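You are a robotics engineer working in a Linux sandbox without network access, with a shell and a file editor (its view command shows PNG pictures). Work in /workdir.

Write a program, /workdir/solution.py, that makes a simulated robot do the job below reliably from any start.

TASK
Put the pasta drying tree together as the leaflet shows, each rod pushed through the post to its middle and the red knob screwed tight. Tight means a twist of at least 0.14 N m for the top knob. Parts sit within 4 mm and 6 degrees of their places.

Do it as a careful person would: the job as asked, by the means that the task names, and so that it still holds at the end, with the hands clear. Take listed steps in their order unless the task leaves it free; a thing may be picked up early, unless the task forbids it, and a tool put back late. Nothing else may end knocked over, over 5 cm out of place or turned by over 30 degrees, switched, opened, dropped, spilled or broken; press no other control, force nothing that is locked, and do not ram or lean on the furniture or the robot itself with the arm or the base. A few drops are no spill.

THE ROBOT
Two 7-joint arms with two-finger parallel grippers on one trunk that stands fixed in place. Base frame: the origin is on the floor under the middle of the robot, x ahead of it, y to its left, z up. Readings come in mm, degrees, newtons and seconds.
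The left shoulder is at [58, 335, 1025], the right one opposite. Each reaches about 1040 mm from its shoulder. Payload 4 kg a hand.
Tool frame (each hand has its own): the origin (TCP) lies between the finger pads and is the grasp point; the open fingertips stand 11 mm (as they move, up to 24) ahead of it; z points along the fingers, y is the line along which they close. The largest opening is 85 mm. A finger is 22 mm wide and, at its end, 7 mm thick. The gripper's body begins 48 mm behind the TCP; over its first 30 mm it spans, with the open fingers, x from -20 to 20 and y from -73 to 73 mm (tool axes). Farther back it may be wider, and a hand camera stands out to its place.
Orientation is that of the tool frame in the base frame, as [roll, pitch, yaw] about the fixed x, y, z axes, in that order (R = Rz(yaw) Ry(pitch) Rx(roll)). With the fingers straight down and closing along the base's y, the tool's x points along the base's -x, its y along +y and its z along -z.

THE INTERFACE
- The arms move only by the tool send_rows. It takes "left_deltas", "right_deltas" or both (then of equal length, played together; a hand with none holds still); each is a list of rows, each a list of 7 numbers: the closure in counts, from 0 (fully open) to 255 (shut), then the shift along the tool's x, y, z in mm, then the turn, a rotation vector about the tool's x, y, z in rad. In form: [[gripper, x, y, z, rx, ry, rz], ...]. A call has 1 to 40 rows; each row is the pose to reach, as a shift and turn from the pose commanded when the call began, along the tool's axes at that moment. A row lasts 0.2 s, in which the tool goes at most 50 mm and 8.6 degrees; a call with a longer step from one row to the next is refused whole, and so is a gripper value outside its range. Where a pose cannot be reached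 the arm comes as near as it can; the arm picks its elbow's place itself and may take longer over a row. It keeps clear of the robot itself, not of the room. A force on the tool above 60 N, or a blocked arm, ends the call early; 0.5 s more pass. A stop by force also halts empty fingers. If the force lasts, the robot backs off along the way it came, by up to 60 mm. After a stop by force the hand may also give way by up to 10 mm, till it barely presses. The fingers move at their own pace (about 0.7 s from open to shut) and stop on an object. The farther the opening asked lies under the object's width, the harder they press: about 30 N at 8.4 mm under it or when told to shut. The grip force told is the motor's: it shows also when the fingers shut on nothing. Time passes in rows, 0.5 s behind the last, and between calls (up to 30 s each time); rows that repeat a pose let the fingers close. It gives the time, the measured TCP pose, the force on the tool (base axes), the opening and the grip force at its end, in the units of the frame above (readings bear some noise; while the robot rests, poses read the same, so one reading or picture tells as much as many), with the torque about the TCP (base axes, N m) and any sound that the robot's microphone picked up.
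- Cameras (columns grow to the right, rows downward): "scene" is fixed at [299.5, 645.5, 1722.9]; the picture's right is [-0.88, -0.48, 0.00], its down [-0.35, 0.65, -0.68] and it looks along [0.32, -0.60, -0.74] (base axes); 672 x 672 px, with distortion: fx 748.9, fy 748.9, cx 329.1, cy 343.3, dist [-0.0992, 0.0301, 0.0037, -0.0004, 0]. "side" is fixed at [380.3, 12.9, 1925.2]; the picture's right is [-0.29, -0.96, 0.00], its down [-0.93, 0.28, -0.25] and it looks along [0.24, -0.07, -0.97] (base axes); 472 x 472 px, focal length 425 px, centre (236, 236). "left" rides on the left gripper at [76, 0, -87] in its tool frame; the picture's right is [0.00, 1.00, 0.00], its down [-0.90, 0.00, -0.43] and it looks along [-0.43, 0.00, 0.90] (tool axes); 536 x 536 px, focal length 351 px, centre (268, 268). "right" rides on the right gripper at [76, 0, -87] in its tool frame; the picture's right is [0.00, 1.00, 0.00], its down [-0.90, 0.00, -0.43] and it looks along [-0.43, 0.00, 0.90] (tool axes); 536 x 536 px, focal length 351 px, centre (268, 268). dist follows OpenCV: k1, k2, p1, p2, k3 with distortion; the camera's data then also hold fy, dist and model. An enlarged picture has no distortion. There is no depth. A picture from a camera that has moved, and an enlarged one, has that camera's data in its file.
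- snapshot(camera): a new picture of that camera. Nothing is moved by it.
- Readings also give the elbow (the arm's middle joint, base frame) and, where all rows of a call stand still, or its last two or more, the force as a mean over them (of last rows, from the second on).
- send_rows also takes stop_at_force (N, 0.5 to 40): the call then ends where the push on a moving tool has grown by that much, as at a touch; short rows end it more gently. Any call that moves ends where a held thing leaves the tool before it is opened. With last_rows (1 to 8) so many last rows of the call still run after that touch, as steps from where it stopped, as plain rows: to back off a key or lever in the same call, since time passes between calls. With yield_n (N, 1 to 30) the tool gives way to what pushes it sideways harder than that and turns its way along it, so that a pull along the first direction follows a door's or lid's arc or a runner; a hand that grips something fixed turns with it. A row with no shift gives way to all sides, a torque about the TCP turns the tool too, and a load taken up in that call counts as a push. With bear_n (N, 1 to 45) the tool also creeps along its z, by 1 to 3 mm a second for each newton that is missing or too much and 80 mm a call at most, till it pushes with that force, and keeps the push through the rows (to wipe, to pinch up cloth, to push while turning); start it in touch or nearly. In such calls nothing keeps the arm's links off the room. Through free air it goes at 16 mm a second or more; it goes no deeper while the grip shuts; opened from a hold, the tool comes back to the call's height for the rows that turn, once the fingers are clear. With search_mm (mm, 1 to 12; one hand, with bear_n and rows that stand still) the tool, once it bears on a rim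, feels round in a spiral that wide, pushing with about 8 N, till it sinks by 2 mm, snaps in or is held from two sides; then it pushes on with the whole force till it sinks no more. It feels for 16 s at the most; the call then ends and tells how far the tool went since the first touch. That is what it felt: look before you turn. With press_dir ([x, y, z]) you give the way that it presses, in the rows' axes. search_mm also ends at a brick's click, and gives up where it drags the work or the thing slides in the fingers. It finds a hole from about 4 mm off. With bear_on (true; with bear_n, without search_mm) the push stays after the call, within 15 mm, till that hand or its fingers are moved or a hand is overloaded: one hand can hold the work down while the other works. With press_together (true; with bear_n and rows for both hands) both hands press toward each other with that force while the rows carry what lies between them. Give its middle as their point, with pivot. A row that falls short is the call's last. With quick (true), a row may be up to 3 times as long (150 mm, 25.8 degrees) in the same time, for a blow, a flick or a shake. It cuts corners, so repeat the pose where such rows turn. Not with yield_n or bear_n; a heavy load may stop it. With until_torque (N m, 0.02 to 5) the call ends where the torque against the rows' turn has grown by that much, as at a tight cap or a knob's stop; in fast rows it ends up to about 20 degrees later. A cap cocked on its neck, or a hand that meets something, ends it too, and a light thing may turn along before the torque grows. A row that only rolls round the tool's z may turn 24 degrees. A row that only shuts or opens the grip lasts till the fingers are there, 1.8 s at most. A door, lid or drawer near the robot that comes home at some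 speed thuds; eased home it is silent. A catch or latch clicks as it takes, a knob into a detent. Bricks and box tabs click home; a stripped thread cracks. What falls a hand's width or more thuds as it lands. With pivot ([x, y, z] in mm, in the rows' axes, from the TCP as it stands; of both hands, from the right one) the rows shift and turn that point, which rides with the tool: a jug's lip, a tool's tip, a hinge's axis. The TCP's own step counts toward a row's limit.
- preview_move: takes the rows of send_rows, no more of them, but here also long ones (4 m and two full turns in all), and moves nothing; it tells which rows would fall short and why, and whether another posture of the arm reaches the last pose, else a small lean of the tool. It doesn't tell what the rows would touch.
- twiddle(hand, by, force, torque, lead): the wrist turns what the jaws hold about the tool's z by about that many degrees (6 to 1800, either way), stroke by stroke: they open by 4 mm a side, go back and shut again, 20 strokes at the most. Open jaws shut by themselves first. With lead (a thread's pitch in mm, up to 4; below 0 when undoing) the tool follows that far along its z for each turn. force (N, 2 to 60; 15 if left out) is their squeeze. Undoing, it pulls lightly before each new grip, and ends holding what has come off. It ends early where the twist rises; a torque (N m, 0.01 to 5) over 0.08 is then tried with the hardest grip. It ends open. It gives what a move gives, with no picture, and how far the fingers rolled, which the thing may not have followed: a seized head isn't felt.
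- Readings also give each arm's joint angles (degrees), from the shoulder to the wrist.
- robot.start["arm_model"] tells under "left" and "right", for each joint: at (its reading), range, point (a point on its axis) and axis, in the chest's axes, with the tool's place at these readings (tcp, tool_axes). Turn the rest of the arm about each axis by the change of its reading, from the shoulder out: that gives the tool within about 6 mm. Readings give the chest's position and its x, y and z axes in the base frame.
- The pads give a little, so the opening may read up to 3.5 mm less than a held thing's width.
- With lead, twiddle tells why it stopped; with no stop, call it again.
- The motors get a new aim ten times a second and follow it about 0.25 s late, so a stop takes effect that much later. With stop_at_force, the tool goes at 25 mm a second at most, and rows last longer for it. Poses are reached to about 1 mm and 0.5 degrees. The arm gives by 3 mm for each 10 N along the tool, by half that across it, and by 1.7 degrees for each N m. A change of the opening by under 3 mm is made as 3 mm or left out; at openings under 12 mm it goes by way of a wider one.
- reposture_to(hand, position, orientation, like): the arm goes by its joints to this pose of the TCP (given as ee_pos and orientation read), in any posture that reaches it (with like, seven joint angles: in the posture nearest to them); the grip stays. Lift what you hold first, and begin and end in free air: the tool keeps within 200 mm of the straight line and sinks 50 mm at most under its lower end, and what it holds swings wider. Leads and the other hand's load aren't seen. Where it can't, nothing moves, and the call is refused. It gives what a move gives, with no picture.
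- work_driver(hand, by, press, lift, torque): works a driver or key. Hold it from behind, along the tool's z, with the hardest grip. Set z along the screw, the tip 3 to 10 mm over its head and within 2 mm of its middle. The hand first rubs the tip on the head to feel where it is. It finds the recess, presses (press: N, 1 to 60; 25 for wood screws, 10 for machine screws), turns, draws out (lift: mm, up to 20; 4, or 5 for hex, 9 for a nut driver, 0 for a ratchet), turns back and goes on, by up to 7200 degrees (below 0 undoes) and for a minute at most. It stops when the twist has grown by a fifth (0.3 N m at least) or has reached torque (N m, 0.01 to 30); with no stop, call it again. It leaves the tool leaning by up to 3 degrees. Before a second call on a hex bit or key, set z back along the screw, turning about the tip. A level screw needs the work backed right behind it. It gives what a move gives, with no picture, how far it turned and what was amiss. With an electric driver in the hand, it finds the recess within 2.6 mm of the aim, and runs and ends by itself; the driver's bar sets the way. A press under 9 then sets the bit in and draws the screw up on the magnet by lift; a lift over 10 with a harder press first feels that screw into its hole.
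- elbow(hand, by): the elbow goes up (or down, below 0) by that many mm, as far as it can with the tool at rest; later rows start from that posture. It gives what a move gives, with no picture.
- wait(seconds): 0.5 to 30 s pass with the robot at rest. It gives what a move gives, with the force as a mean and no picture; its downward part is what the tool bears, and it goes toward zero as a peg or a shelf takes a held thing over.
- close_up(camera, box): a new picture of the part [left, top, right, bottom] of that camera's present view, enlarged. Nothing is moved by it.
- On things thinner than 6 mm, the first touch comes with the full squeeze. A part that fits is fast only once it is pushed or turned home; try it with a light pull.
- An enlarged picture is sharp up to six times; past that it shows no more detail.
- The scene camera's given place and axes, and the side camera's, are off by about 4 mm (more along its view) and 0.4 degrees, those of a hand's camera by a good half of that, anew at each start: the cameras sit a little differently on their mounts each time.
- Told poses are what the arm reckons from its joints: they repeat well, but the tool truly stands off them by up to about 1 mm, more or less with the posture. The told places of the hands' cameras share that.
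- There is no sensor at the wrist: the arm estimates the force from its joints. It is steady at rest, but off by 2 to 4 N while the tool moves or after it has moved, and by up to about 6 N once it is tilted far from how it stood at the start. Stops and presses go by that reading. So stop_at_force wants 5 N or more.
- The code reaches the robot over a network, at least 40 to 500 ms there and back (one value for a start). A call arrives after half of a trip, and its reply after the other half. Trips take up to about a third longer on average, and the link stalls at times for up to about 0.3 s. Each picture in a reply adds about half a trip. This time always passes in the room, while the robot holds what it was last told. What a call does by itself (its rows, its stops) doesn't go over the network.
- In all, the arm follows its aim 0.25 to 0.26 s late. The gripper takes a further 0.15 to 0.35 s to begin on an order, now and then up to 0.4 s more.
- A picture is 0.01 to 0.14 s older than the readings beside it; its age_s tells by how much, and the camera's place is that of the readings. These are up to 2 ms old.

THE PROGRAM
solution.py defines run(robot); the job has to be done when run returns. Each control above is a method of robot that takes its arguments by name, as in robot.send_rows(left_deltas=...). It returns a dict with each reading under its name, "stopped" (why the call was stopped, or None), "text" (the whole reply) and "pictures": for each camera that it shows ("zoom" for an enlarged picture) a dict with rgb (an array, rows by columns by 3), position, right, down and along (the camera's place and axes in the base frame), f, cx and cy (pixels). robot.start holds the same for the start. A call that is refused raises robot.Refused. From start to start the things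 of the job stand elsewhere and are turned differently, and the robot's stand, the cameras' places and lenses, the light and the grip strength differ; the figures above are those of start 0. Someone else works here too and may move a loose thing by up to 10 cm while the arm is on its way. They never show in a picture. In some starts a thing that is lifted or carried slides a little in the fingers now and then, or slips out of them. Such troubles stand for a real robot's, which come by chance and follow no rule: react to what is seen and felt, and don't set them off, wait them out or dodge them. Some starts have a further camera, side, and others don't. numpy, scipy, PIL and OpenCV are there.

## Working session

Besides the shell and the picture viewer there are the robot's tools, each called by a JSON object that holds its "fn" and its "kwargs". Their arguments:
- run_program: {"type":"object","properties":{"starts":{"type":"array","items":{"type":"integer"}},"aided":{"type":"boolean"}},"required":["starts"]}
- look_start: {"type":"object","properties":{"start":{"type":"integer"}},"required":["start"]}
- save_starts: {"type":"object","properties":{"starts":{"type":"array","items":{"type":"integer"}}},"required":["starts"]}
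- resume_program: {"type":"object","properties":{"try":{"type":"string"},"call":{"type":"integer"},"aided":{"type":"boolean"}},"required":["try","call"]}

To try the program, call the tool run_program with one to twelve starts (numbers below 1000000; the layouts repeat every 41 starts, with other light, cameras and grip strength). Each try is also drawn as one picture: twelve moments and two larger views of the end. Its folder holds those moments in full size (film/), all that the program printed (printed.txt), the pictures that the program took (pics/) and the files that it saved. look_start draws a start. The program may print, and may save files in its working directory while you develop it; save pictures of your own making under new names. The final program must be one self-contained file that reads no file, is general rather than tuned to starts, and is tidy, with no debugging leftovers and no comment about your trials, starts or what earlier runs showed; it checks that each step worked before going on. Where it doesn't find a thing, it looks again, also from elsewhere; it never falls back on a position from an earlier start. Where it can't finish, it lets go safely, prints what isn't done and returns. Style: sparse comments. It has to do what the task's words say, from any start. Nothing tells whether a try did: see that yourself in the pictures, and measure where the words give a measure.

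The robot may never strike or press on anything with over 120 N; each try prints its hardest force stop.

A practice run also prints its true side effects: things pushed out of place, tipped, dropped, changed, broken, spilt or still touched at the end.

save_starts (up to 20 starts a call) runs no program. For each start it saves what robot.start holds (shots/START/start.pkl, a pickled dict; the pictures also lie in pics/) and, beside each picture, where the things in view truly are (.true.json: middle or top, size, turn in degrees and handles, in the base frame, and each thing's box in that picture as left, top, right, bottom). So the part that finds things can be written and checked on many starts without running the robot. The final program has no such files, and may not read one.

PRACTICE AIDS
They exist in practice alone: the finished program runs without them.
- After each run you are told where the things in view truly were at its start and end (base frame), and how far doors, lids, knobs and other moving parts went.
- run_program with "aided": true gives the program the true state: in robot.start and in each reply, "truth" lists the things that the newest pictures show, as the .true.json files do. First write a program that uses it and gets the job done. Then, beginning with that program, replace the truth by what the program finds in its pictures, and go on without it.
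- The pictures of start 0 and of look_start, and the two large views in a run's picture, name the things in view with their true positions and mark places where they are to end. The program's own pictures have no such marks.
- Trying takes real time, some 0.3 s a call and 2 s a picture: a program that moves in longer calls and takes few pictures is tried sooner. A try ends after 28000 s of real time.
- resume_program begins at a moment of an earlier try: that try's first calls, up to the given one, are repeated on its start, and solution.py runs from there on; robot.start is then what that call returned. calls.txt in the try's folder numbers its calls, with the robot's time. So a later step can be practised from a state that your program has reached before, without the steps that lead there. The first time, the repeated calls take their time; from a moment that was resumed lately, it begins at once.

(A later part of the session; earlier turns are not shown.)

```bash
cd /workdir && sed -n 1,290p src/g_job.py
```

```text
# ---------------------------------------------------------------- the job

ENTRY = ROD_HALF + POST_HALF
CENTRED = 1.8
DIP = 0.016
TWIST = 0.3


class Job(Scene):
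    def __init__(self, robot):
        super().__init__(robot)
        self.standing = False
        self.offsets, self.finished = [], 0

    def hole(self, i):
        return self.post.pose @ frame(HOLES[i] * UP, hole_axis(i))

    def bore(self, i, rod, way):
        """Where a rod ends that goes this way through a hole. It dips a little, so that the post's play can't jam it."""
        hole = self.hole(i)
        axis = hole[:3, 2] * np.sign(hole[:3, 2] @ rod.axis)
        return frame(hole[:3, 3] + .3 * UP, axis - DIP * np.sign(axis @ way) * UP, rod.pose[:3, 0])

    def seat(self):
        return shifted(self.foot.pose, -SOCKET_DEPTH * UP)

    def top(self):
        return apply(self.post.pose if self.standing else self.seat(), POST_LENGTH * UP)

    def straighten(self):
        """Takes the post to stand upright in the foot, with its rods in it."""
        self.post.pose = self.seat()
        for i, rod in enumerate(self.fitted):
            rod.pose = along(self.hole(i), self.offsets[i])

    def follow_post(self):
        self.foot.pose = squared_up(pose(np.r_[self.post.pose[:2, 3], self.foot.middle[2]], self.post.pose[:3, :3]),
                                    self.post.pose)

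    def knob_is_on(self):
        return bool(self.standing and self.knob and tilt(self.knob.pose) < 15
                    and np.linalg.norm(self.knob.pose[:3, 3] - self.top() - 4 * UP) < 9)

    def nearer_arm(self, place):
        return min(self.arms, key=lambda arm: np.linalg.norm(place - arm.shoulder))

    # Looking round

    def pictures(self, sights):
        views = []
        for arm, place, course, elevation, distance in sights:
            try:
                self.watch(arm, np.array([place]), course, elevation, distance, self.parts() + self.boards)
                views.append(self.look(arm, things=[self.post] + self.fitted if self.standing else []))
            except NoWay:
                continue
        return views

    def lookouts(self):
        """Rounds of views: over each board, then round the foot, then far out."""
        centre = self.foot.middle if self.foot else np.array([700, 0, TABLE + FOOT_HEIGHT])
        places = [centre + 260 * arm.side * Y for arm in self.arms]
        if len(self.boards) == 2:
            places = sorted((.85 * board.middle + .15 * centre + 20 * UP for board in self.boards), key=lambda p: -p[1])
        yield [(arm, place, course * arm.side, elevation, 490) for arm, place in zip(self.arms, places)
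               for course, elevation in ((0, 72), (-50, 57))]
        yield [(arm, centre + 60 * arm.side * Y, course * arm.side, elevation, 440) for arm in self.arms
               for course, elevation in ((-70, 50), (-20, 60))]
        yield [(arm, place + 280 * arm.side * Y + 40 * X, course * arm.side, 58, 520)
               for arm, place in zip(self.arms, places) for course in (35, -5)]

    def prepare(self):
        """Finds the foot and the boards, and sets both cameras right by the foot."""
        views = []
        for arm in self.arms:
            self.travel(arm, nudged(arm.goal, (0, 0, 0, 0, 0, -arm.read('joint angles')[6] * SIGNS[arm.name][6])))
        for sights in self.lookouts():
            views += self.pictures(sights)
            self.foot = find_foot(views)
            if self.foot:
                break
        else:
            raise Trouble("the foot isn't to be seen")
        self.boards = find_boards(views, self.foot)
        behind = max([self.foot.middle[0] + 200] + [board.corners()[:, 0].max() + 20 for board in self.boards])
        leaflet = block(pose(self.foot.middle * Y), (behind, -330, 0), (behind + 300, 330, TABLE + 290))
        self.unseen = self.unseen[:1] + [leaflet]
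        for arm in self.arms:
            views = []
            for course, elevation, distance, roll in ((-65, 48, 320, 0), (-25, 68, 320, -80), (-15, 55, 270, 0)):
                self.watch(arm, self.foot.corners()[1::2], course * arm.side, elevation, distance, [self.foot],
                           roll=roll * arm.side)
                views.append(self.look(arm, self.foot.corners()))
            calibrate(views, self.foot)
        self.survey()
        self.unseen = [leaflet]

    def survey(self, rounds=1):
        """Finds anew where everything is, from more and more sides while something is missing."""
        views = []
        for n, sights in enumerate(self.lookouts(), 1):
            views += self.pictures(sights)
            if n >= rounds and len(views) > 1 and self.identify(views):
                return

    def identify(self, views):
        if not shown_twice(refit(views, self.foot, 6, 3), .55):
            foot = find_foot(views)
            if not foot:
                return False
            self.foot.pose = squared_up(foot.pose, self.foot.pose)
        boards = find_boards(views, self.foot)
        self.boards = boards if len(boards) >= len(self.boards) else self.boards
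        if self.standing:
            self.straighten()
            if self.finished < 8:
                self.notice_rod()
        elif not self.notice_post(views):
            self.post = find_post(views)
        wanted = 8 - len(self.fitted)
        heights = [TABLE + 29] + [TABLE + 100] * (len(views) > 4 and self.standing)
        self.loose = find_rods(views, self.fitted, heights)[:wanted] if wanted else []
        for part in self.loose + [self.post] * bool(self.post and not self.standing):
            part.settle()
        self.locate_knob(views)
        return self.post and self.knob and len(self.loose) == wanted

    def notice_post(self, views):
        """Whether the post stands in the foot, and which way round."""
        fits = []
        for quarter in (0, 90):
            post = Post(nudged(self.seat(), (0, 0, 0, 0, 0, quarter)))
            for view in views:
                view.screens = [(thing, box) for thing, box in view.screens if thing is not self.post]
            sweep(views, post, post.pose, (0, 4, 1), (1, 4, 1), (2, 6, 1))
            shares = polish(views, (post, post.pose, (1.5, 1.5, 2, .5, .5, 1)), slack=1)[0]
            if np.sort(shares)[-min(len(views), 2)] > .55 and abs(post.pose[2, 3] - self.seat()[2, 3]) < 3.5:
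                fits.append((shares.sum(), post))
        if fits:
            self.post, self.standing = max(fits, key=lambda fit: fit[0])[1], True
            self.follow_post()
            self.straighten()
        return self.standing

    def notice_rod(self):
        """Looks from the side whether a rod was left in the next hole."""
        i = self.finished
        if len(self.fitted) == i:
            self.fitted.append(Rod(self.hole(i)))
            self.offsets.append(0.0)
        try:
            self.review_rods([i])
        except Missing:
            del self.fitted[i], self.offsets[i]

    def locate_knob(self, views):
        spots = [place for place in red_spots(views)
                 if place[2] < TABLE + 75 or np.linalg.norm((place - self.foot.middle)[:2]) < 60]
        if self.knob and any(np.linalg.norm(place - self.knob.middle) < 9 for place in spots):
            return
        self.knob, tried = None, []
        for place in spots:
            if len(tried) < 3 and not self.knob and all(np.linalg.norm(place - old) > 25 for old in tried):
                tried.append(place)
                self.knob = self.examine_knob(place)

    def examine_knob(self, place):
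        points = Knob(pose(place - Knob.centre * UP)).corners()
        near, views = self.nearer_arm(place), []
        for arm, swing in ((near, 45), (near, -45), (near, 0), (self.other(near), 0)):
            try:
                self.watch(arm, points, bearing(place - arm.shoulder) + swing, 38, 270, self.boards)
            except NoWay:
                continue
            views.append(self.look(arm, points))
            knob = orient_knob(views, place) if len(views) > 2 else None
            if knob:
                knob.settle()
                return knob
        return None

    # Handling

    def plan_for(self, kind, spots, leads, extra=()):
        """A plan for a part of this kind. One that can't be taken as it lies is first laid out anew."""
        for _ in range(4):
            parts = [part for part in [self.post, self.knob] + self.loose if isinstance(part, kind)]
            if not parts:
                raise Trouble(f'no {kind.name} is to be seen')
            plan = self.choose(parts, spots, leads, extra=extra)
            if plan:
                return plan
            if not any(self.lay_out(part, spots, leads, extra) for part in parts):
                break
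        raise Trouble(f"the {kind.name} can't be taken the right way")

    def rests(self, part):
        """Frames in which a part can rest in a free place on a board."""
        things = [box for board in self.boards for box in board.blocks()[1:]]
        things += [box for thing in self.parts() if thing is not part for box in thing.blocks()]
        knob = isinstance(part, Knob)
        places = []
        for board, x, y in itertools.product(self.boards, (-110, -50, 0, 110) if knob else (0,), (-95, -80, 0, 80)):
            place, way = apply(board.pose, (x, y, 0)), board.pose[:3, 0] * np.sign(board.pose[0, 0])
            room = clearance([frame(place + part.width / 2 * UP - part.centre * way, way)],
                             skin(part.blocks(pose())), things)[0]
            if room > 12:
                places.append((min(room, 40) + min(np.linalg.norm(place - self.foot.middle), 200) - place[0] / 3,
                               place, way))
        places = sorted(places, key=lambda place: -place[0])[:2]
        if knob:
            yield from (pose(place) for _, place, _ in places)
        for (_, place, way), swing in itertools.product(places, (180, 150, -150, 120, -120, 0, 30, -30) if knob else (0,)):
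            axis = turn(UP, swing) @ way
            yield frame(place + part.width / 2 * UP - part.centre * axis, axis)

    def lay_out(self, part, spots, leads, extra):
        for rest in self.rests(part):
            plan = self.choose([part], [rest], [40 * UP])
            if plan and self.choose([type(part)(rest)], spots, leads, extra=extra):
                self.bring(plan)
                self.set_down(plan.arm, plan.place)
                self.knob = None if part is self.knob else self.knob
                self.survey()
                return True
        return False

    def attend(self, plan, points, elevation, distance, skip):
        """Has the other hand's camera watch from the side."""
        helper, across = self.other(plan.arm), plan.place[:3, 1]
        course = bearing(across * np.sign(across @ (points.mean(0) - helper.shoulder)))
        self.watch(helper, points, course, elevation, distance, skip, placed(plan.place, plan.arm.hand()))

    def gauge(self, arm, base, points):
        """Measures the held part and what it goes into together, through both cameras."""
        part = arm.held
        if base is self.post:
            self.straighten()
        views = [self.look(self.other(arm), points), self.look(arm, points)]
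        pads = apply(inv(part.pose), along(arm.pose, 12)[:3, 3])[2]
        jaws = frame(apply(part.pose, pads * UP), part.axis, np.cross(arm.pose[:3, 1], part.axis))
        sweep(views, base, base.pose, (0, 9, 1), (1, 9, 1), (5, 3, 1), blur=1.3)
        wobble = 2 if part is self.knob else .4
        told, fits = (base.pose, part.pose), []
        for ranges in ((), part.slips):
            base.pose, part.pose = told
            sweep(views[:1], part, jaws, *ranges, blur=1.3)
            if isinstance(part, Rod):
                slide(views[:1], part, 60, .3)
            shares = polish(views, (base, base.pose, (2, 2, .5, .4, .4, 1) if base is self.post else (2, 2, .3, 0, 0, 1)),
                            (part, jaws, (3, .4, 3, wobble, 4, .6)), slack=1)[:, 0]
            fits.append((shares[1] - .05 * bool(ranges), shares, base.pose, part.pose))
        _, shares, base.pose, part.pose = max(fits, key=lambda fit: fit[0])
        if shares.min() < .55:
            raise Trouble(f"the {(base, part)[shares.argmin()].name} isn't where it should be")
        arm.grip = inv(arm.pose) @ part.pose
        if base is self.post:
            self.follow_post()

    def unmoved(self, arm, points):
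        """Whether the post and the rod in the hand still show where they are taken to be."""
        view = self.look(self.other(arm), points)
        return all(polish([view], (part, pose(part.middle), (1, 1, 1, .5, .5, .5)))[0, 0] > .55
                   for part in (self.post, arm.held))

    def inspect(self, arm, points):
        """A picture of the standing tree, with the post fitted to it."""
        self.straighten()
        view = self.look(arm, points)
        sweep([view], self.post, frame(self.post.middle, UP, view.eye - self.post.middle), (1, 9, .7))
        if polish([view], (self.post, self.post.pose, (1.5, 1.5, .5, .3, .3, 1)))[0, 0] < .4:
            raise Trouble("the post isn't where it should be")
        self.follow_post()
        return view

    # The steps

    def ready_knob(self):
        """Sees to it that the knob can still be taken, right way up, once the rods stand over it."""
        tree = [block(self.seat(), -reach + low * UP, reach + high * UP) for reach, low, high in (
            (POST_HALF * (X + Y), 0, POST_LENGTH), (ROD_HALF * X + ROD_RADIUS * Y, HOLES[0] - 5, HOLES[-1] + 5),
            (ROD_HALF * Y + ROD_RADIUS * X, HOLES[0] - 5, HOLES[-1] + 5))]
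        if not self.knob_is_on():
            self.plan_for(Knob, [pose(self.top() + 7 * UP)], [35 * UP], tree)

    def stand_post(self):
        if self.standing:
            return
        plan = self.plan_for(Post, [self.seat()], [(SOCKET_DEPTH + 35) * UP])
        arm, post = plan.arm, plan.part
```

```bash
cd /workdir && sed -n 290,540p src/g_job.py; cat dev/debug.py dev/ed.py dev/build.sh
```

```text
        arm, post = plan.arm, plan.part
        self.bring(plan)
        points = np.vstack([self.foot.corners()[1::2], apply(post.pose, [0 * UP, 90 * UP])])
        self.attend(plan, points, 32, 320, [self.foot, post])
        for attempt in range(5):
            self.gauge(arm, self.foot, points)
            seat = squared_up(self.seat(), post.pose)
            above = arm.carrying(shifted(seat, (SOCKET_DEPTH + 4) * UP))
            arm.go(above, step=10)
            if attempt:
                arm.feel(arm.carrying(shifted(seat, -3 * UP)), 8, 2)
                if post.pose[2, 3] < seat[2, 3] + 3:
                    break
                arm.go(above, step=10)
        else:
            raise Trouble("the post doesn't go into the foot")
        self.release(arm)
        if not self.notice_post([self.look(self.other(arm), post.corners(), [self.foot])]):
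            raise Trouble("the post doesn't stand in the foot")

    def thread_rod(self, i):
        self.straighten()
        ways = Rod(self.hole(i)).frames()
        plan = self.plan_for(Rod, ways, [-(ENTRY + 30) * way[:3, 2] for way in ways])
        arm, rod = plan.arm, plan.part
        self.bring(plan)
        near_hole = apply(self.post.pose, np.clip(HOLES[i] + np.array([-50, 0, 50]), 30, POST_LENGTH)[:, None] * UP)
        self.attend(plan, np.vstack([near_hole, apply(rod.pose, [s * ROD_HALF * UP for s in (-1, -.9, .5, 1)]),
                                     apply(plan.place @ plan.grip, [s * ROD_HALF * UP for s in (-1, 1)])]),
                    22, 380, [self.post, rod])
        for _ in range(7):
            self.gauge(arm, self.post, np.vstack([near_hole, apply(rod.pose, [-175 * UP, 175 * UP])]))
            bore = self.bore(i, rod, rod.axis)
            lead, mouth, inside = (arm.carrying(along(bore, depth - ENTRY)) for depth in (-30, -5, 14))
            if (np.array(apart(arm.goal, lead)) > (7, 3)).any():
                arm.go(lead, step=10)
                continue
            arm.go(mouth, step=12)
            if not arm.feel(inside, 6, 2) and self.unmoved(arm, np.vstack([near_hole, rod.corners()])):
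                break
            arm.go(mouth, lead, step=10)
        else:
            raise Trouble(f"rod {i + 1} doesn't go into the post")
        self.loose.remove(rod)
        self.fitted.append(rod)
        self.offsets.append(0.0)
        arm.source = None
        pads = apply(inv(arm.grip), 12 * UP)[2]
        arm.feel(shifted(inside, (ENTRY - 14 - max(pads + 36, 0)) * bore[:3, 2]), 7, 5)
        self.release(arm)
        self.measure_rods(self.other(arm), [i])

    def measure_rods(self, arm, indices):
        view = self.inspect(arm, np.vstack([apply(self.hole(i), [-160 * UP, 160 * UP]) for i in indices]))
        for i in indices:
            rod, hole = self.fitted[i], self.hole(i)
            rod.pose = hole
            sweep([view], rod, hole, (0, 1.5, .5), (4, 2, .25))
            if slide([view], rod, ENTRY) < .5 or polish([view], (rod, rod.pose, (.5, .2, 2, .2, .5, 0)))[0, 0] < .5:
                raise Missing(f"rod {i + 1} isn't to be seen in the post")
            self.offsets[i] = (rod.middle - hole[:3, 3]) @ hole[:3, 2]

    def review_rods(self, indices):
        """Measures parallel rods from the side."""
        points = np.vstack([self.fitted[i].corners() for i in indices])
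        across = np.cross(self.fitted[indices[0]].axis, UP)
        course = bearing(across * np.sign(across[0]))
        arm = self.arms[int(course > 0)]
        self.watch(arm, points, course, 20, 370, [self.post] + self.fitted)
        self.measure_rods(arm, indices)

    def centre_rod(self, i):
        """Slides a rod that has just been measured to its middle."""
        for _ in range(6):
            if abs(self.offsets[i]) < CENTRED:
                return
            rod, plans = self.fitted[i], []
            shift = self.hole(i)[:3, 3] - rod.middle
            for way, hold, arm in itertools.product(rod.frames(), Rod.pushes, self.arms):
                plans += [Plan(cost, arm, rod, hold, grip, tool, shifted(tool, shift), shift) for cost, grip, tool, _
                          in self.usable(arm, hold, Rod, [way], self.obstacles(rod), [shift])]
            if not plans:
                break
            plan = min(plans, key=lambda plan: plan.cost - plan.hold.height / 10)
            arm = plan.arm
            arm.opening = rod.opening
            self.travel(arm, along(plan.pick, -STANDOFF), plan.pick, plan.place)
            self.close_on(arm, rod, plan.pick)
            arm.source = None
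            bore = self.bore(i, rod, shift)
            arm.go(arm.carrying(along(bore, -shift @ bore[:3, 2])))
            arm.feel(arm.carrying(bore), 7, 3)
            self.release(arm)
            self.review_rods([i])
        raise Trouble(f"rod {i + 1} can't be brought to its middle")

    def fit_rod(self, i):
        if len(self.fitted) == i:
            self.thread_rod(i)
        self.centre_rod(i)
        self.finished = i + 1

    def check_rods(self):
        for first in (0, 1):
            self.review_rods(range(first, 8, 2))
            for i in range(first, 8, 2):
                self.centre_rod(i)

    def around_top(self):
        return self.top() + list(itertools.product((-22, 22), (-22, 22), (-35, 70)))

    def place_knob(self):
        self.straighten()
        plan = self.plan_for(Knob, [pose(self.top() + 7 * UP)], [35 * UP])
        arm, knob = plan.arm, plan.part
        self.bring(plan)
        self.attend(plan, self.around_top(), 14, 270, [self.post, knob] + self.fitted)
        for attempt in range(5):
            self.gauge(arm, self.post, self.around_top())
            seat = frame(self.top(), self.post.axis, knob.pose[:3, 0])
            above = arm.carrying(along(seat, STUD + 4))
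            arm.go(above, step=10)
            if attempt:
                arm.feel(arm.carrying(along(seat, 5)), 5, 1)
                if knob.pose[2, 3] < seat[2, 3] + STUD - 2.5:
                    break
                arm.go(above, step=10)
        else:
            raise Trouble("the knob doesn't go onto the stud")
        self.release(arm)
        self.knob_gap(self.other(arm))

    def knob_gap(self, arm):
        """How far the knob stands over the post."""
        view = self.inspect(arm, self.around_top())
        self.knob.pose = frame(self.top() + 4 * UP, self.post.axis)
        sweep([view], self.knob, self.knob.pose, (2, 10, .5))
        if polish([view], (self.knob, self.knob.pose, (.4, .4, 3, 2, 2, 0)))[0, 0] < .5 or not self.knob_is_on():
            self.knob = None
            raise Trouble("the knob isn't on the stud")
        return (self.knob.pose[:3, 3] - self.top()) @ self.post.axis

    def widest_stroke(self):
        """The arm that can turn the knob farthest in one go, and the courses between which it can."""
        hand, blocks, strokes = skin(hand_blocks(Knob.opening)), self.obstacles(self.knob), []
        courses = np.arange(120, -121, -10)
        for arm, hold in itertools.product(self.arms, Knob.holds[:2]):
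            tools = [pose(self.top()) @ gripping(hold, course) for course in courses]
            comfort = np.array([arm.comfort(T) for T in tools]) * (clearance(tools, hand, blocks) > 3)
            for a, b in itertools.combinations(range(len(courses)), 2):
                if b - a < 11 and comfort[a:b + 1].min() > 5:
                    ease = min(comfort[a:b + 1].min(), 25) - abs(courses[[a, b]].mean() + 25 * arm.side) / 5
                    strokes.append((courses[a] - courses[b] + ease + hold.pitch, arm, hold, courses[a], courses[b]))
        if not strokes:
            raise Trouble("the knob can't be turned")
        return max(strokes, key=lambda stroke: stroke[0])[1:]

    def screw_knob(self):
        arm, hold, first, last = self.widest_stroke()
        helper = self.other(arm)

        def tools(start, end, step, gap):
            courses = np.linspace(start, end, int(abs(start - end) / step) + 2)
            return [pose(self.top() + gap * UP) @ gripping(hold, course) for course in courses]
        swept = [box for T in tools(first, last, 30, 4) for box in placed(T, hand_blocks(Knob.opening))]
        self.watch(helper, self.around_top(), last - 50 if arm.side < 0 else first + 50, 14, 300,
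                   [self.post, self.knob] + self.fitted, swept)
        gap = self.knob_gap(helper)
        arm.opening = Knob.opening
        arc = tools(first, last, 15, gap)
        self.travel(arm, along(arc[0], -STANDOFF), *arc)
        arm.go(along(arc[0], -35))
        arm.exit = along(arm.goal, 35 - STANDOFF)
        if arm.feel(arc[0], 8):
            raise Trouble('the hand met something on its way to the knob')
        course, stalls = first, 0
        for n in range(60):
            arm.jaws(0)
            if not arm.grips(self.knob):
                raise Trouble("the knob isn't between the fingers")
            stopped = arm.play(tools(first, last, 7 if gap > 1 else 3, gap)[1:], until_torque=TWIST)
            course = first + wrap(bearing(arm.pose[:3, 2]) - first)
            arm.jaws(Knob.opening - 4)
            arm.exit = along(arm.goal, -STANDOFF)
            gap = max(gap - THREAD * (first - course) / 360, 0)
            if stopped or n % 8 == 5:
                gap = self.knob_gap(helper)
            stalls = stalls + 1 if stopped and gap < .9 else 0
            if stalls == 2:
                return self.leave(arm)
            arm.play(tools(course, first, 8, gap)[1:])
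        raise Trouble("the knob doesn't come tight")

    def fit_knob(self):
        if not self.knob_is_on():
            self.place_knob()
        self.screw_knob()

    def clear_hands(self):
        for arm in self.arms:
            self.travel(arm, arm.rest)

    def let_go(self):
        """Puts down what a hand still holds and takes the hands out of the work."""
        for arm in self.arms:
            part = arm.held
            if part and not arm.grips(part):
                arm.held = None
                self.knob = None if part is self.knob else self.knob
                self.loose = [rod for rod in self.loose if rod is not part]
            if arm.held and arm.source is not None:
                self.leave(arm)
                self.travel(arm, shifted(arm.source @ inv(arm.grip), 40 * UP))
                self.set_down(arm, arm.source @ inv(arm.grip))
            elif arm.held:
                self.release(arm)
            elif arm.opening == 0:
                arm.jaws((part or Knob).opening)
            self.leave(arm)


def run(robot):
    job = Job(robot)
    steps = [('find the parts', job.prepare), ('get the knob ready', job.ready_knob), ('stand the post', job.stand_post)]
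    steps += [(f'fit rod {i + 1}', partial(job.fit_rod, i)) for i in range(8)]
    steps += [('screw the knob on', job.fit_knob), ('check the rods', job.check_rods), ('clear the hands', job.clear_hands)]
    for n, (name, step) in enumerate(steps):
        for attempt in range(7):
            try:
                if attempt:
                    job.let_go()
                if attempt and n:
                    job.survey(1 + attempt // 3)
                step()
                break
            except (Trouble, robot.Refused) as trouble:
                print(f'{name}: {trouble}')
        else:
            try:
                job.let_go()
                job.clear_hands()
            except (Trouble, robot.Refused) as trouble:
                print(trouble)
            print('Not done:', ', '.join(name for name, _ in steps[n:]))
            return
    print('The tree is put together.')


# ---- dev hooks
import time as _t, traceback as _tb, json as _json
np.set_printoptions(precision=1, suppress=True, linewidth=200)
_LOG = open('log.txt', 'w')
_TRUTH = {}
_N = [0]
def log(*a):
    print(*a, file=_LOG, flush=True)
def _draw(v, parts, tag):
    im = v.rgb[..., ::-1].astype(np.uint8).copy()
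    for part in parts:
        if part is not None:
            p, n = v.edges(part, part.pose)
            for u in v.project(apply(part.pose, p)):
                cv2.circle(im, tuple((u * 16).astype(int).tolist()), 12, (0, 255, 0), -1, cv2.LINE_AA, 4)
    _N[0] += 1
    cv2.imwrite(f'v{_N[0]:03d}_{tag}.jpg', im)
def _err(part):
    name, c = {Foot: ('marble foot', -15), Post: ('drilled post', 131), Rod: ('drying rod', 0), Knob: ('top knob', 20)}[type(part)]
    ts = _TRUTH.get(name)
    if not ts: return ''
    return min((apply(part.pose, c * UP) - t['centre'] for t in ts), key=np.linalg.norm)
class _Spy:
    def __init__(s, r): s.r = r; s.start = r.start; s.Refused = r.Refused; s.calls = 0; s.time = 0
    def __getattr__(s, k):
        f = getattr(s.r, k)
        def g(**kw):
            s.calls += 1
            try: rep = f(**kw)
            except s.Refused as e:
                log('  REFUSED', k, e); raise
            s.time = rep.get('time', s.time)
            if rep.get('truth'):
                _TRUTH.clear()
                for t in rep['truth']: _TRUTH.setdefault(t['name'], []).append(t)
            if k == 'preview_move':
                if 'fall short' in rep['text']: log('  preview', s.calls, rep['text'][:200].replace('\n', ' '))
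            else:
                extra = [l for l in rep['text'].split('\n') if l and not l.startswith(('time', 'left_', 'right_', 'chest', 'left joints', 'right joints'))] if k not in ('snapshot', 'close_up') else []
                h = kw.get('hand') or ('left' if 'left_deltas' in kw else 'right')
                if extra or k == 'reposture_to' or 'until_torque' in kw or 'stop_at_force' in kw:
                    log(f'  {s.calls} {k[:4]} {h[0]}', rep.get(h + '_ee_pos'), 'F', rep.get(h + '_wrist_force'), 'M', rep.get(h + '_ft_torque'), rep.get(h + '_finger_gap'), np.round(rep.get(h + '_joint angles', [])).astype(int), ' '.join(extra)[:160])
            return rep
        return g
_views = []
def _wrap(cls, name, after=None):
    f = getattr(cls, name)
    def g(self, *a, **k):
        t0 = _t.process_time(); n = len(_views)
        try: r = f(self, *a, **k)
        except Trouble as e:
            log(f'!! {name} call {self.robot.calls} t={self.robot.time}: {e}')
            if after and name in ('gauge', 'grasp', 'measure_rods', 'knob_gap'): after(self, None, _views[n:], *a)
            raise
        except Exception:
            log(_tb.format_exc()); raise
        log(f'{name} call {self.robot.calls} t={self.robot.time} cpu {_t.process_time() - t0:.1f}', after(self, r, _views[n:], *a) if after else '')
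        return r
    setattr(cls, name, g)
_look = Scene.look
def look(self, *a, **k):
    v = _look(self, *a, **k); _views.append(v)
    if len(_views) > 30: _views[-31] = None
    return v
Scene.look = look
_pol = polish
_SH = [None]
def polish(*a, **k):
    _SH[0] = r = _pol(*a, **k); return r
def _sh(): return np.round(100 * _SH[0]).astype(int).tolist()
import pickle as _pk
def _light(v):
    return dict(png=cv2.imencode('.png', v.rgb.astype(np.uint8))[1], lens=v.lens, camera=v.camera, tool=v.tool, name=v.arm.name,
                screens=[(getattr(t, 'name', ''), id(t), b) for t, b in v.screens])
def _dump(tag, vs, parts, **k):
    _pk.dump(dict(views=[_light(v) for v in vs], parts=[(type(p).__name__, id(p), p.pose) for p in parts], truth=dict(_TRUTH), **k),
             open(f'd{_N[0]:03d}_{tag}.pkl', 'wb'))
def _unmoved(self, r, vs, arm, pts):
    for v in vs: _draw(v, [self.post, arm.held], 'unmoved')
    return f'{r} {_sh()} base {_err(self.post)} held {_err(arm.held)}'
def _gauge(self, r, vs, arm, base, pts):
    _dump('gauge', vs, [base, arm.held], prior=arm.pose @ self._grip, tool=arm.pose)
    for v in vs: _draw(v, [base, arm.held], 'gauge')
    return f'{[[round(100 * share(v, p, p.pose)) for v in vs] for p in (base, arm.held)]} base {_err(base)} held {_err(arm.held)} grip {twist_between(self._grip, arm.grip)} basetilt {tilt(base.pose):.1f}'
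def _grasp(self, r, vs, plan):
    self._grip = plan.grip
    for v in vs: _draw(v, [plan.part], 'grasp')
    return f'{_sh()} {_err(plan.part)} gap {plan.arm.gap}'
def _plan(self, p, vs, *a):
    return p and f'{p.arm.name} {p.hold} cost {p.cost:.0f} at {p.part.middle} pick {bearing(p.pick[:3,2]):.0f}/{np.degrees(-np.arcsin(p.pick[2,2])):.0f} place {bearing(p.place[:3,2]):.0f}/{np.degrees(-np.arcsin(p.place[2,2])):.0f} roll {np.degrees(np.arcsin(p.place[2,1])):.0f}'
def _ident(self, r, vs, views):
    for v in views: _draw(v, self.parts() + self.boards, 'survey')
    for v in vs: _draw(v, [self.knob], 'knob')
    return f'{bool(r)} foot {self.foot.middle} {bearing(self.foot.pose[:3,0]):.0f} post {self.post and self.post.middle} standing {self.standing} loose {len(self.loose)} odd {[r.middle for r in self.loose if abs(r.middle[2]-769)>.1]} fitted {len(self.fitted)} knob {self.knob and (self.knob.middle, round(tilt(self.knob.pose)), _err(self.knob))}'
def _meas(self, r, vs, arm, idx):
    idx = [i for i in idx if i < len(self.fitted)]
    _dump('rods', vs, [self.post] + [self.fitted[i] for i in idx], idx=idx)
    for v in vs: _draw(v, [self.post] + [self.fitted[i] for i in idx], 'rods')
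    return f'{_sh()} {np.array(self.offsets)} {[_err(self.fitted[i]) for i in idx]}'
def _gap(self, r, vs, arm):
    for v in vs: _draw(v, [self.post, self.knob], 'gap')
    return f'{_sh()} {r} {[(t["centre"], t["yaw"]) for t in _TRUTH.get("top knob", []) + _TRUTH.get("drilled post", [])]}'
def _watch(self, r, vs, arm, pts, course, *a):
    z = (arm.pose @ CAMERA)[:3, 2]
    return f'{arm.name} wanted {course:.0f} got {bearing(z):.0f}/{-np.degrees(np.arcsin(z[2])) - 11:.0f} q {np.round(arm.read("joint angles")).astype(int)}'
_wrap(Job, 'gauge', _gauge); _wrap(Scene, 'grasp', _grasp); _wrap(Job, 'plan_for', _plan); _wrap(Job, 'identify', _ident)
_wrap(Job, 'unmoved', _unmoved); _wrap(Job, 'measure_rods', _meas); _wrap(Job, 'knob_gap', _gap); _wrap(Scene, 'watch', _watch)
_wrap(Job, 'widest_stroke', lambda s, r, v: (r[0].name, *r[1:]))
for _n in ('prepare', 'stand_post', 'thread_rod', 'place_knob', 'screw_knob', 'lay_out', 'let_go', 'check_rods'): _wrap(Job, _n)
for _n in ('make_way', 'draw_back', 'unwind'): _wrap(Scene, _n, lambda s, r, v, arm, *a: f'{arm.name} {r}')
_run = run
def run(robot):
    spy = _Spy(robot); _run(spy); print('time', spy.time, 'calls', spy.calls, 'cpu', round(_t.process_time()))
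def sub(path, old, new):
    s = open(path).read()
    assert s.count(old) == 1, (path, old[:60], s.count(old))
    open(path, 'w').write(s.replace(old, new))
def cut(path, start, end, new):
    s = open(path).read()
    assert s.count(start) == 1, (path, start, s.count(start))
    a = s.index(start); b = s.index(end, a) if end else len(s)
    open(path, 'w').write(s[:a] + new + s[b:])
A, B, C, D, E, F, G = ('/workdir/src/%s.py' % n for n in 'a_geo b_parts c_arm d_vis e_find f_scene g_job'.split())
DBG = '/workdir/dev/debug.py'
#!/bin/bash
cd /workdir
python3 - "$@" <<'P'
import glob,sys
s='\n\n'.join(open(f).read() for f in sorted(glob.glob('src/[a-z]_*.py')))
for extra in sys.argv[1:]: s+=open(f'dev/{extra}.py').read()
compile(s,'solution.py','exec'); open('solution.py','w').write(s); print(len(s.split('\n')),'lines')
P
```

```bash
cd /workdir && cat dev/t_slide.py dev/corpus.py dev/t_cal.py; ls; ls tries 2>/dev/null | tail -20
```

```text
from corpus import *
cs = rod_cases(sys.argv[1] if len(sys.argv) > 1 else '024_*')
def scores(view, rod, reach, knee, chroma, floor, wlike, wid):
    half = int(ROD_HALF)
    run = np.arange(-reach - half - 8, reach + half + 9)
    line, span = rod.middle + run[:, None] * rod.axis, np.abs(np.arange(-half - 8, half + 9)) - half
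    across = np.arange(-10, 11)[:, None, None] * unit(np.cross(view.eye - rod.middle, rod.axis))
    strip = cv2.remap(view.rgb, view.project(line + across).astype(np.float32), None, cv2.INTER_LINEAR)
    seen = np.convolve(view.sees(rod, line), np.ones(7), 'same') == 7
    soft = np.log(cv2.GaussianBlur(strip, (0, 0), 1)[10 - wid:11 + wid] + 20)
    change = np.roll(soft, 2, 1) - np.roll(soft, -2, 1)
    change = np.linalg.norm(change - chroma * change.mean(2, keepdims=True), axis=2).mean(0)
    e = np.maximum(change / (change + knee) - floor, 0) / (1 - floor) * seen
    like = (rodlike(strip[8:13].mean(0), strip[:3].mean(0), strip[-3:].mean(0)) - .3) * seen
    kernel = np.clip(1 - np.abs(span + .5) / 3, 0, 1) / 3 - (span < -6) / 6
    return np.arange(-reach, reach + 1), np.convolve(e, kernel, 'valid') + wlike * np.convolve(like, span < 0, 'valid')
import itertools
for P in itertools.product((.04, .08), (.4, .7), (.25, .4), (0, .01, .025), (2, 3)):
    errs, margins = [], []
    for path, v, rod, held in cs:
        sh, sc = scores(v, rod, 60 if held else 150, *P)
        near = np.abs(sh) <= 7
        errs.append(sh[sc.argmax()]); margins.append(sc[near].max() - sc[~near].max())
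    errs, margins = np.array(errs), np.array(margins)
    print(P, 'bad', (np.abs(errs) > 7).sum(), 'margins', np.sort(margins)[[0, 1, 2, 5, 10, 50]], cs[margins.argmin()][0][4:-4])
from off import *
import pickle
class Thing: pass
def load(path):
    d = pickle.load(open(path, 'rb'))
    parts = [globals()[k](T) for k, _, T in d['parts']]
    ids = {i: p for (_, i, _), p in zip(d['parts'], parts)}
    vs = []
    for l in d['views']:
        v = View.__new__(View); v.rgb = cv2.imdecode(l['png'], 1).astype(np.float32); v.size = len(v.rgb); v.lens = l['lens']
        v.arm = FA(l['name']); v.tool = l['tool']; v.seat = inv(l['tool']) @ l['camera']; v.slopes = {}
        v.screens = [(ids.get(i, n), b) for n, i, b in l['screens']]; vs.append(v)
    d['views'], d['parts'], d['path'] = vs, parts, path[14:]
    return d
def rod_cases(pattern='024_*'):
    out = []
    for f in sorted(glob.glob(f'/workdir/runs/{pattern}/d*_*.pkl')):
        d = load(f); v = d['views'][0]
        for k, rod in enumerate(d['parts']):
            if not isinstance(rod, Rod): continue
            guess = Rod(d['prior'] if 'prior' in d else rod.pose)
            ts = [np.array(t['centre']) for t in d['truth'].get('drying rod', [])]
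            ts = [t for t in ts if np.linalg.norm(np.cross(t - guess.middle, guess.axis)) < 8]
            if not ts: continue
            rod.pose = along(guess.pose, (ts[0] - guess.middle) @ guess.axis)
            sweep([v], rod, rod.pose, (0, 4, .5), (4, 2, .25))
            out.append((d['path'], v, rod, 'prior' in d))
    return out
def strip_of(v, rod, L=200, A=10):
    run = np.arange(-L, L + 1); line = rod.middle + run[:, None] * rod.axis
    across = np.arange(-A, A + 1)[:, None, None] * unit(np.cross(v.eye - rod.middle, rod.axis))
    return cv2.remap(v.rgb, v.project(line + across).astype(np.float32), None, cv2.INTER_LINEAR), v.sees(rod, line)
if __name__ == '__main__':
    cs = rod_cases(); print(len(cs)); rows = []
    for path, v, rod, held in cs[::3][:32]:
        s, seen = strip_of(v, rod); s = s.astype(np.uint8)[..., ::-1].copy(); s[0, ~seen] = (255, 0, 0); s[:2, [60, 340]] = (0, 255, 0)
        s = cv2.resize(s, None, fx=2, fy=2); cv2.putText(s, path[4:-4], (0, 10), 0, .35, (0, 255, 255)); rows.append(np.pad(s, ((0, 3), (0, 6), (0, 0))))
    rows += [0 * rows[0]] * (len(rows) % 2)
    cv2.imwrite('/tmp/a.png', np.hstack([np.vstack(rows[:len(rows) // 2]), np.vstack(rows[len(rows) // 2:])]))
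from off import *
def load(run, ids):
    a = FA('x'); vs = []
    for i in ids:
        p = pic(f'/workdir/runs/{run}/pics/{i:03d}_zoom.png')
        a.pose = pose(p['position'], np.column_stack([p['right'], p['down'], p['along']])) @ inv(CAMERA)
        vs.append(View(p, a, []))
    return vs
if __name__ == '__main__':
  for run, ids, c, yaw in (('024_start15', (24, 28, 31), (654, -17), -94), ('024_start15', (35, 42, 45), (654, -17), -94), ('024_start1', (24, 28, 31), (735, -43), -80), ('024_start1', (64, 68, 71), (735, -43), -80)):
    vs = load(run, ids); F = Foot(pose((*c, 770), turn(UP, yaw)))
    print(run, ids, vs[0].lens[0], vs[0].size)
    for v in vs:
        g = Foot(F.pose); sweep([v], g, g.pose, (0, 14, 1), (1, 14, 1), (2, 6, 2))
        s = polish([v], (g, g.pose, (5, 5, 5, 1, 1, 2)))
        print('   ', twist_between(F.pose, g.pose), s, 'in camera', inv(v.camera)[:3, :3] @ (g.middle - F.middle))
    try: calibrate(vs, F); print('   mount', twist_between(CAMERA, vs[0].arm.mount @ CAMERA), F.middle)
    except Trouble as e: print('   ', e)
dev
pics
runs
shots
solution.py
src
start0
```

```bash
cd /workdir && ls runs | tail -12; grep -n "REFUSED\|unwind\|draw_back\|make_way\|^!!\|repo" runs/024_start1/log.txt | cut -c1-260 | head -120
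```

```text
022_start15
022_start16
022_start19
022_start3
022_start4
022_start52
022_start7
023_start3
024_start1
024_start15
024_start3
024_start7
8:!! prepare call 25 t=45.4: the left camera's views of the foot don't agree
19:  47 repo l [742.1, 285.2, 1141.4] F [-0.2, 0.2, 1.0] M [-0.04, 0.33, 0.2] 85.1 [ -48   74 -113   99  -67  -53  130] 
20:  48 repo l [781.6, 144.9, 1148.4] F [-1.8, -1.1, 0.6] M [-0.05, 0.2, 0.47] 85.1 [-38  74 -94  98 -24 -27  99] 
21:  49 repo l [657.4, 119.2, 896.0] F [-0.2, 0.2, 0.3] M [-0.22, 0.01, 0.29] 85.1 [-37  66 -64  96   5  16  70] 
22:unwind call 49 t=88.2 cpu 0.0 left True
27:make_way call 63 t=109.5 cpu 0.0 left None
30:!! prepare call 69 t=120.2: the right camera's views of the foot don't agree
40:  88 repo r [716.6, -391.3, 1289.7] F [-2.3, 4.0, -3.7] M [0.16, -0.87, -0.46] 85.1 [-69  32 -87  94 -88 -17 114] 
41:  89 repo r [689.4, -396.7, 1292.6] F [-2.2, 3.4, -3.1] M [0.31, -0.84, -0.29] 85.1 [-77  42 -84  90 -41  20  92] 
42:  90 repo r [537.9, -490.7, 1069.3] F [1.4, 2.0, -2.1] M [-0.01, -0.27, -0.05] 85.1 [-84  48 -77  86   2  60  71] 
43:unwind call 90 t=153.7 cpu 0.0 right True
49:make_way call 107 t=182.6 cpu 0.0 left None
62:  134 repo r [566.0, -345.1, 1301.3] F [-1.0, 1.7, -2.6] M [0.34, -0.77, -0.04] 85.1 [ 76 -42  62 115  -3   5  56] 
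63:  135 repo r [563.1, -140.9, 1394.4] F [0.0, 2.3, -0.7] M [0.37, -0.43, -0.02] 85.1 [ 57 -13  25 114 -37 -24  54] 
64:  136 repo r [613.8, -53.7, 1165.2] F [-2.3, 2.7, -0.3] M [0.14, -0.63, -0.15] 85.1 [ 35  17 -14 112 -67 -51  46] 
65:  137 repo r [511.8, -127.7, 884.0] F [-1.0, 1.4, -0.9] M [0.0, -0.58, -0.03] 85.1 [ 16  45 -50 110 -97 -76  40] 
66:unwind call 137 t=242.1 cpu 0.0 right True
87:!! gauge call 186 t=308.5: the post isn't where it should be
88:!! thread_rod call 186 t=308.5: the post isn't where it should be
99:  208 repo r [708.6, -410.5, 1292.4] F [-3.2, 3.1, -2.9] M [0.06, -0.89, -0.36] 85.1 [-72  28 -85  94 -96 -15 122] 
100:  209 repo r [683.0, -405.2, 1294.7] F [-1.4, 2.5, -1.9] M [0.35, -0.83, -0.19] 85.1 [-78  39 -82  90 -46  23  96] 
101:  210 repo r [537.8, -491.9, 1069.3] F [1.8, 2.4, -0.3] M [-0.26, -0.1, 0.1] 85.1 [-84  48 -76  86   2  61  71] 
102:unwind call 210 t=345.7 cpu 0.0 right True
105:!! measure_rods call 216 t=353.1: rod 1 isn't to be seen in the post
117:!! gauge call 247 t=391.5: the rod isn't where it should be
118:!! thread_rod call 247 t=391.5: the rod isn't where it should be
126:!! measure_rods call 269 t=425.9: rod 1 isn't to be seen in the post
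134:!! gauge call 288 t=454.7: the rod isn't where it should be
135:!! thread_rod call 288 t=454.7: the rod isn't where it should be
146:  310 repo r [602.1, -282.0, 1417.0] F [-2.5, 1.3, -3.0] M [0.35, -0.86, 0.01] 85.1 [ 59 -12  31 100 -94 -33 115] 
147:  311 repo r [704.2, -155.8, 1315.3] F [-2.3, 3.6, -1.3] M [0.34, -0.52, -0.34] 85.1 [ 11   8  -6  95 -57  -3  95] 
148:  312 repo r [705.1, -259.9, 1097.7] F [1.4, 3.7, -2.3] M [-0.02, -0.36, -0.1] 85.1 [-36  29 -41  90 -30  29  85] 
149:  313 repo r [540.5, -496.0, 1068.8] F [0.2, 3.6, -1.3] M [-0.18, -0.28, -0.07] 85.1 [-84  48 -76  85   2  61  72] 
150:unwind call 313 t=494.6 cpu 0.0 right True
157:!! measure_rods call 331 t=518.5: rod 1 isn't to be seen in the post
166:!! gauge call 353 t=573.4: the rod isn't where it should be
167:!! thread_rod call 353 t=573.4: the rod isn't where it should be
179:!! measure_rods call 387 t=626.3: rod 1 isn't to be seen in the post
185:!! gauge call 400 t=673.4: the post isn't where it should be
186:!! thread_rod call 400 t=673.4: the post isn't where it should be
198:!! measure_rods call 434 t=731.8: rod 1 isn't to be seen in the post
267:!! grasp call 585 t=1002.6: the rod has moved
268:!! thread_rod call 585 t=1002.6: the rod has moved
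278:  600 repo r [780.2, -407.3, 1285.5] F [-1.8, 2.7, -2.1] M [0.32, -0.73, -0.25] 85.1 [-57  39 -82  85 -83 -23 114] 
279:  601 repo r [755.9, -414.1, 1290.9] F [-2.0, 5.0, -1.3] M [0.44, -0.6, -0.56] 85.1 [-66  44 -76  80 -41  20  93] 
280:  602 repo r [593.7, -504.0, 1068.5] F [2.7, 3.7, -1.6] M [-0.16, -0.09, -0.04] 85.1 [-73  47 -65  76  -4  64  75] 
281:unwind call 602 t=1023.9 cpu 0.0 right True
286:!! measure_rods call 610 t=1034.5: rod 6 isn't to be seen in the post
301:make_way call 639 t=1094.3 cpu 0.0 left None
307:  647 repo l [498.0, 321.7, 1571.3] F [-1.8, -2.0, 0.3] M [-0.33, 0.3, 0.06] 85.1 [ 50 -26  17  95 -90 -35 142] 
308:  648 repo l [652.5, -45.7, 1402.4] F [-1.6, -0.9, 1.3] M [0.04, 0.39, 0.37] 85.1 [ 13  12 -19  80 -58   5 124] 
309:  649 repo l [721.7, 49.8, 1117.0] F [-0.6, 0.3, 0.9] M [0.02, 0.2, 0.3] 85.1 [-21  50 -51  65 -28  47 108] 
310:  650 repo l [629.1, 423.1, 1006.4] F [-1.9, -1.5, -0.7] M [-0.22, 0.24, 0.52] 85.1 [-57  86 -83  50   0  90  93] 
311:unwind call 650 t=1115.2 cpu 0.0 left True
318:!! measure_rods call 664 t=1134.2: rod 7 isn't to be seen in the post
319:!! thread_rod call 664 t=1134.2: rod 7 isn't to be seen in the post
329:  679 repo r [747.3, -419.0, 1240.0] F [-2.3, 3.2, -2.3] M [0.05, -0.7, -0.34] 85.1 [ -52   26  -64   86 -114  -23  135] 
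330:  680 repo r [780.5, -428.1, 1312.3] F [-3.0, 3.1, -3.9] M [0.38, -1.21, -0.36] 85.1 [-59  33 -64  83 -74   6 111] 
331:  681 repo r [725.6, -420.8, 1239.7] F [-1.8, 3.3, -1.2] M [0.19, -0.48, -0.25] 85.1 [-66  40 -64  79 -41  36  95] 
332:  682 repo r [594.9, -502.8, 1069.0] F [-0.5, 3.0, -1.6] M [0.05, -0.37, -0.1] 85.1 [-73  48 -66  76  -3  63  74] 
333:unwind call 682 t=1160.0 cpu 0.0 right True
356:unwind call 720 t=1223.0 cpu 0.3 left False
357:draw_back call 722 t=1227.6 cpu 0.0 left None
363:unwind call 727 t=1227.6 cpu 0.2 left False
364:draw_back call 729 t=1231.6 cpu 0.0 left None
370:  735 repo l [559.3, -27.1, 1150.9] F [-1.1, -1.0, -0.1] M [-0.24, 0.22, 0.28] 35.0 [-31  33 -83 108 -86 -16 114] 
371:  REFUSED reposture_to it found no way there; nothing moved
376:  File "solution.py", line 1072, in unwind
380:    reply = self.robot.reposture_to(
404:    elif not self.unwind(arm, goal):
409:  File "solution.py", line 1072, in unwind
413:    reply = self.robot.reposture_to(
442:  768 repo l [624.6, -306.5, 968.2] F [-1.1, 0.0, 1.5] M [0.17, 0.24, 0.55] 35.0 [ 17  67 -63  76 -49 -25 110] 
443:  769 repo l [567.0, -249.2, 1046.6] F [-2.2, 0.2, -0.5] M [-0.13, -0.04, 0.37] 35.0 [ 19  42 -34  81 -40  12  84] 
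444:  770 repo l [527.8, 12.5, 1122.0] F [-0.4, -0.8, 0.2] M [0.05, 0.18, 0.17] 35.0 [ 22  14  -2  86 -25  53  47] 
445:unwind call 770 t=1291.7 cpu 0.1 left True
456:!! place_knob call 797 t=1322.3: the knob doesn't go onto the stud
457:make_way call 800 t=1328.9 cpu 0.0 right None
471:  824 repo l [512.7, 138.8, 1307.0] F [-0.8, -0.1, -0.5] M [-0.27, 0.19, 0.38] 85.1 [ 71 -22  43 107  -5  22  61] 
472:  825 repo l [473.3, -138.1, 1186.4] F [-0.9, -0.6, 1.1] M [0.01, 0.29, 0.39] 85.1 [ 54   8   4 110 -26  -7  70] 
473:  826 repo l [430.4, -211.7, 954.7] F [-0.7, -0.4, -0.2] M [-0.06, 0.07, 0.24] 85.1 [ 32  39 -42 112 -50 -38  86] 
474:  827 repo l [366.9, -150.6, 840.6] F [0.7, 0.2, 0.9] M [-0.15, 0.32, 0.05] 85.1 [ 16  63 -74 115 -69 -58  91] 
475:unwind call 827 t=1369.5 cpu 0.0 left True
483:unwind call 839 t=1378.9 cpu 0.2 left False
484:draw_back call 841 t=1383.0 cpu 0.0 left None
490:unwind call 846 t=1383.0 cpu 0.1 left False
491:draw_back call 848 t=1386.9 cpu 0.0 left None
497:  854 repo l [666.5, -23.7, 1208.9] F [-1.4, -1.7, 1.0] M [0.04, 0.34, 0.39] 35.0 [-27  53 -93  93 -77 -24 114] 
498:  REFUSED reposture_to it found no way there; nothing moved
503:  File "solution.py", line 1072, in unwind
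507:    reply = self.robot.reposture_to(
531:    elif not self.unwind(arm, goal):
536:  File "solution.py", line 1072, in unwind
540:    reply = self.robot.reposture_to(
565:  880 repo l [730.2, 348.9, 1177.9] F [-1.3, -2.5, 0.2] M [0.11, 0.2, 0.38] 85.1 [-60  35 -65  94 -45  12  74] 
566:  881 repo l [814.6, 322.1, 1276.2] F [-2.4, -2.6, 0.4] M [-0.31, 0.42, 0.51] 85.1 [ -28   31  -24   89 -129   39  143] 
567:  882 repo l [786.4, 239.9, 1220.3] F [-2.6, -1.8, 0.8] M [-0.17, 0.31, 0.59] 85.1 [-49  65 -83  81 -48  16 124] 
568:  883 repo l [663.6, 307.7, 995.0] F [0.6, -1.6, -1.1] M [-0.12, 0.28, 0.22] 85.1 [-52  60 -65  76  -2  55  81] 
569:unwind call 883 t=1441.3 cpu 0.0 left True
576:make_way call 897 t=1461.8 cpu 0.0 right None
595:  REFUSED send_rows row 1 steps farther than a row can; nothing moved
641:  1003 repo l [544.9, 170.0, 939.8] F [-1.4, -1.0, -0.5] M [-0.15, 0.21, -0.08] 85.1 [ 59  31  18 130 -71 -43  32] 
642:  1004 repo l [635.6, 224.7, 970.0] F [-1.7, -1.6, 1.4] M [-0.05, 0.3, 0.13] 85.1 [ 31  31  13 132 -22 -50  22] 
643:  1005 repo l [629.0, 254.5, 957.6] F [-0.7, -0.1, 0.4] M [-0.03, 0.26, 0.09] 85.1 [  4  32  10 134  27 -58  12] 
644:  1006 repo l [518.5, 268.0, 934.9] F [-0.3, -0.6, 1.4] M [0.14, 0.36, 0.18] 85.1 [-22  33   6 137  76 -65   3] 
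645:  1007 repo l [323.8, 274.5, 938.9] F [-1.3, -1.0, -0.1] M [-0.11, 0.22, 0.39] 85.1 [-51  34   0 139 125 -71  -6] 
646:unwind call 1007 t=1654.5 cpu 0.1 left True
665:!! watch call 1055 t=1745.7: the left hand didn't get where it was sent (None)
666:!! identify call 1055 t=1745.7: the left hand didn't get where it was sent (None)
668:!! watch call 1057 t=1749.2: the left hand didn't get where it was sent (None)
670:!! watch call 1059 t=1750.3: the left hand didn't get where it was sent (None)
```

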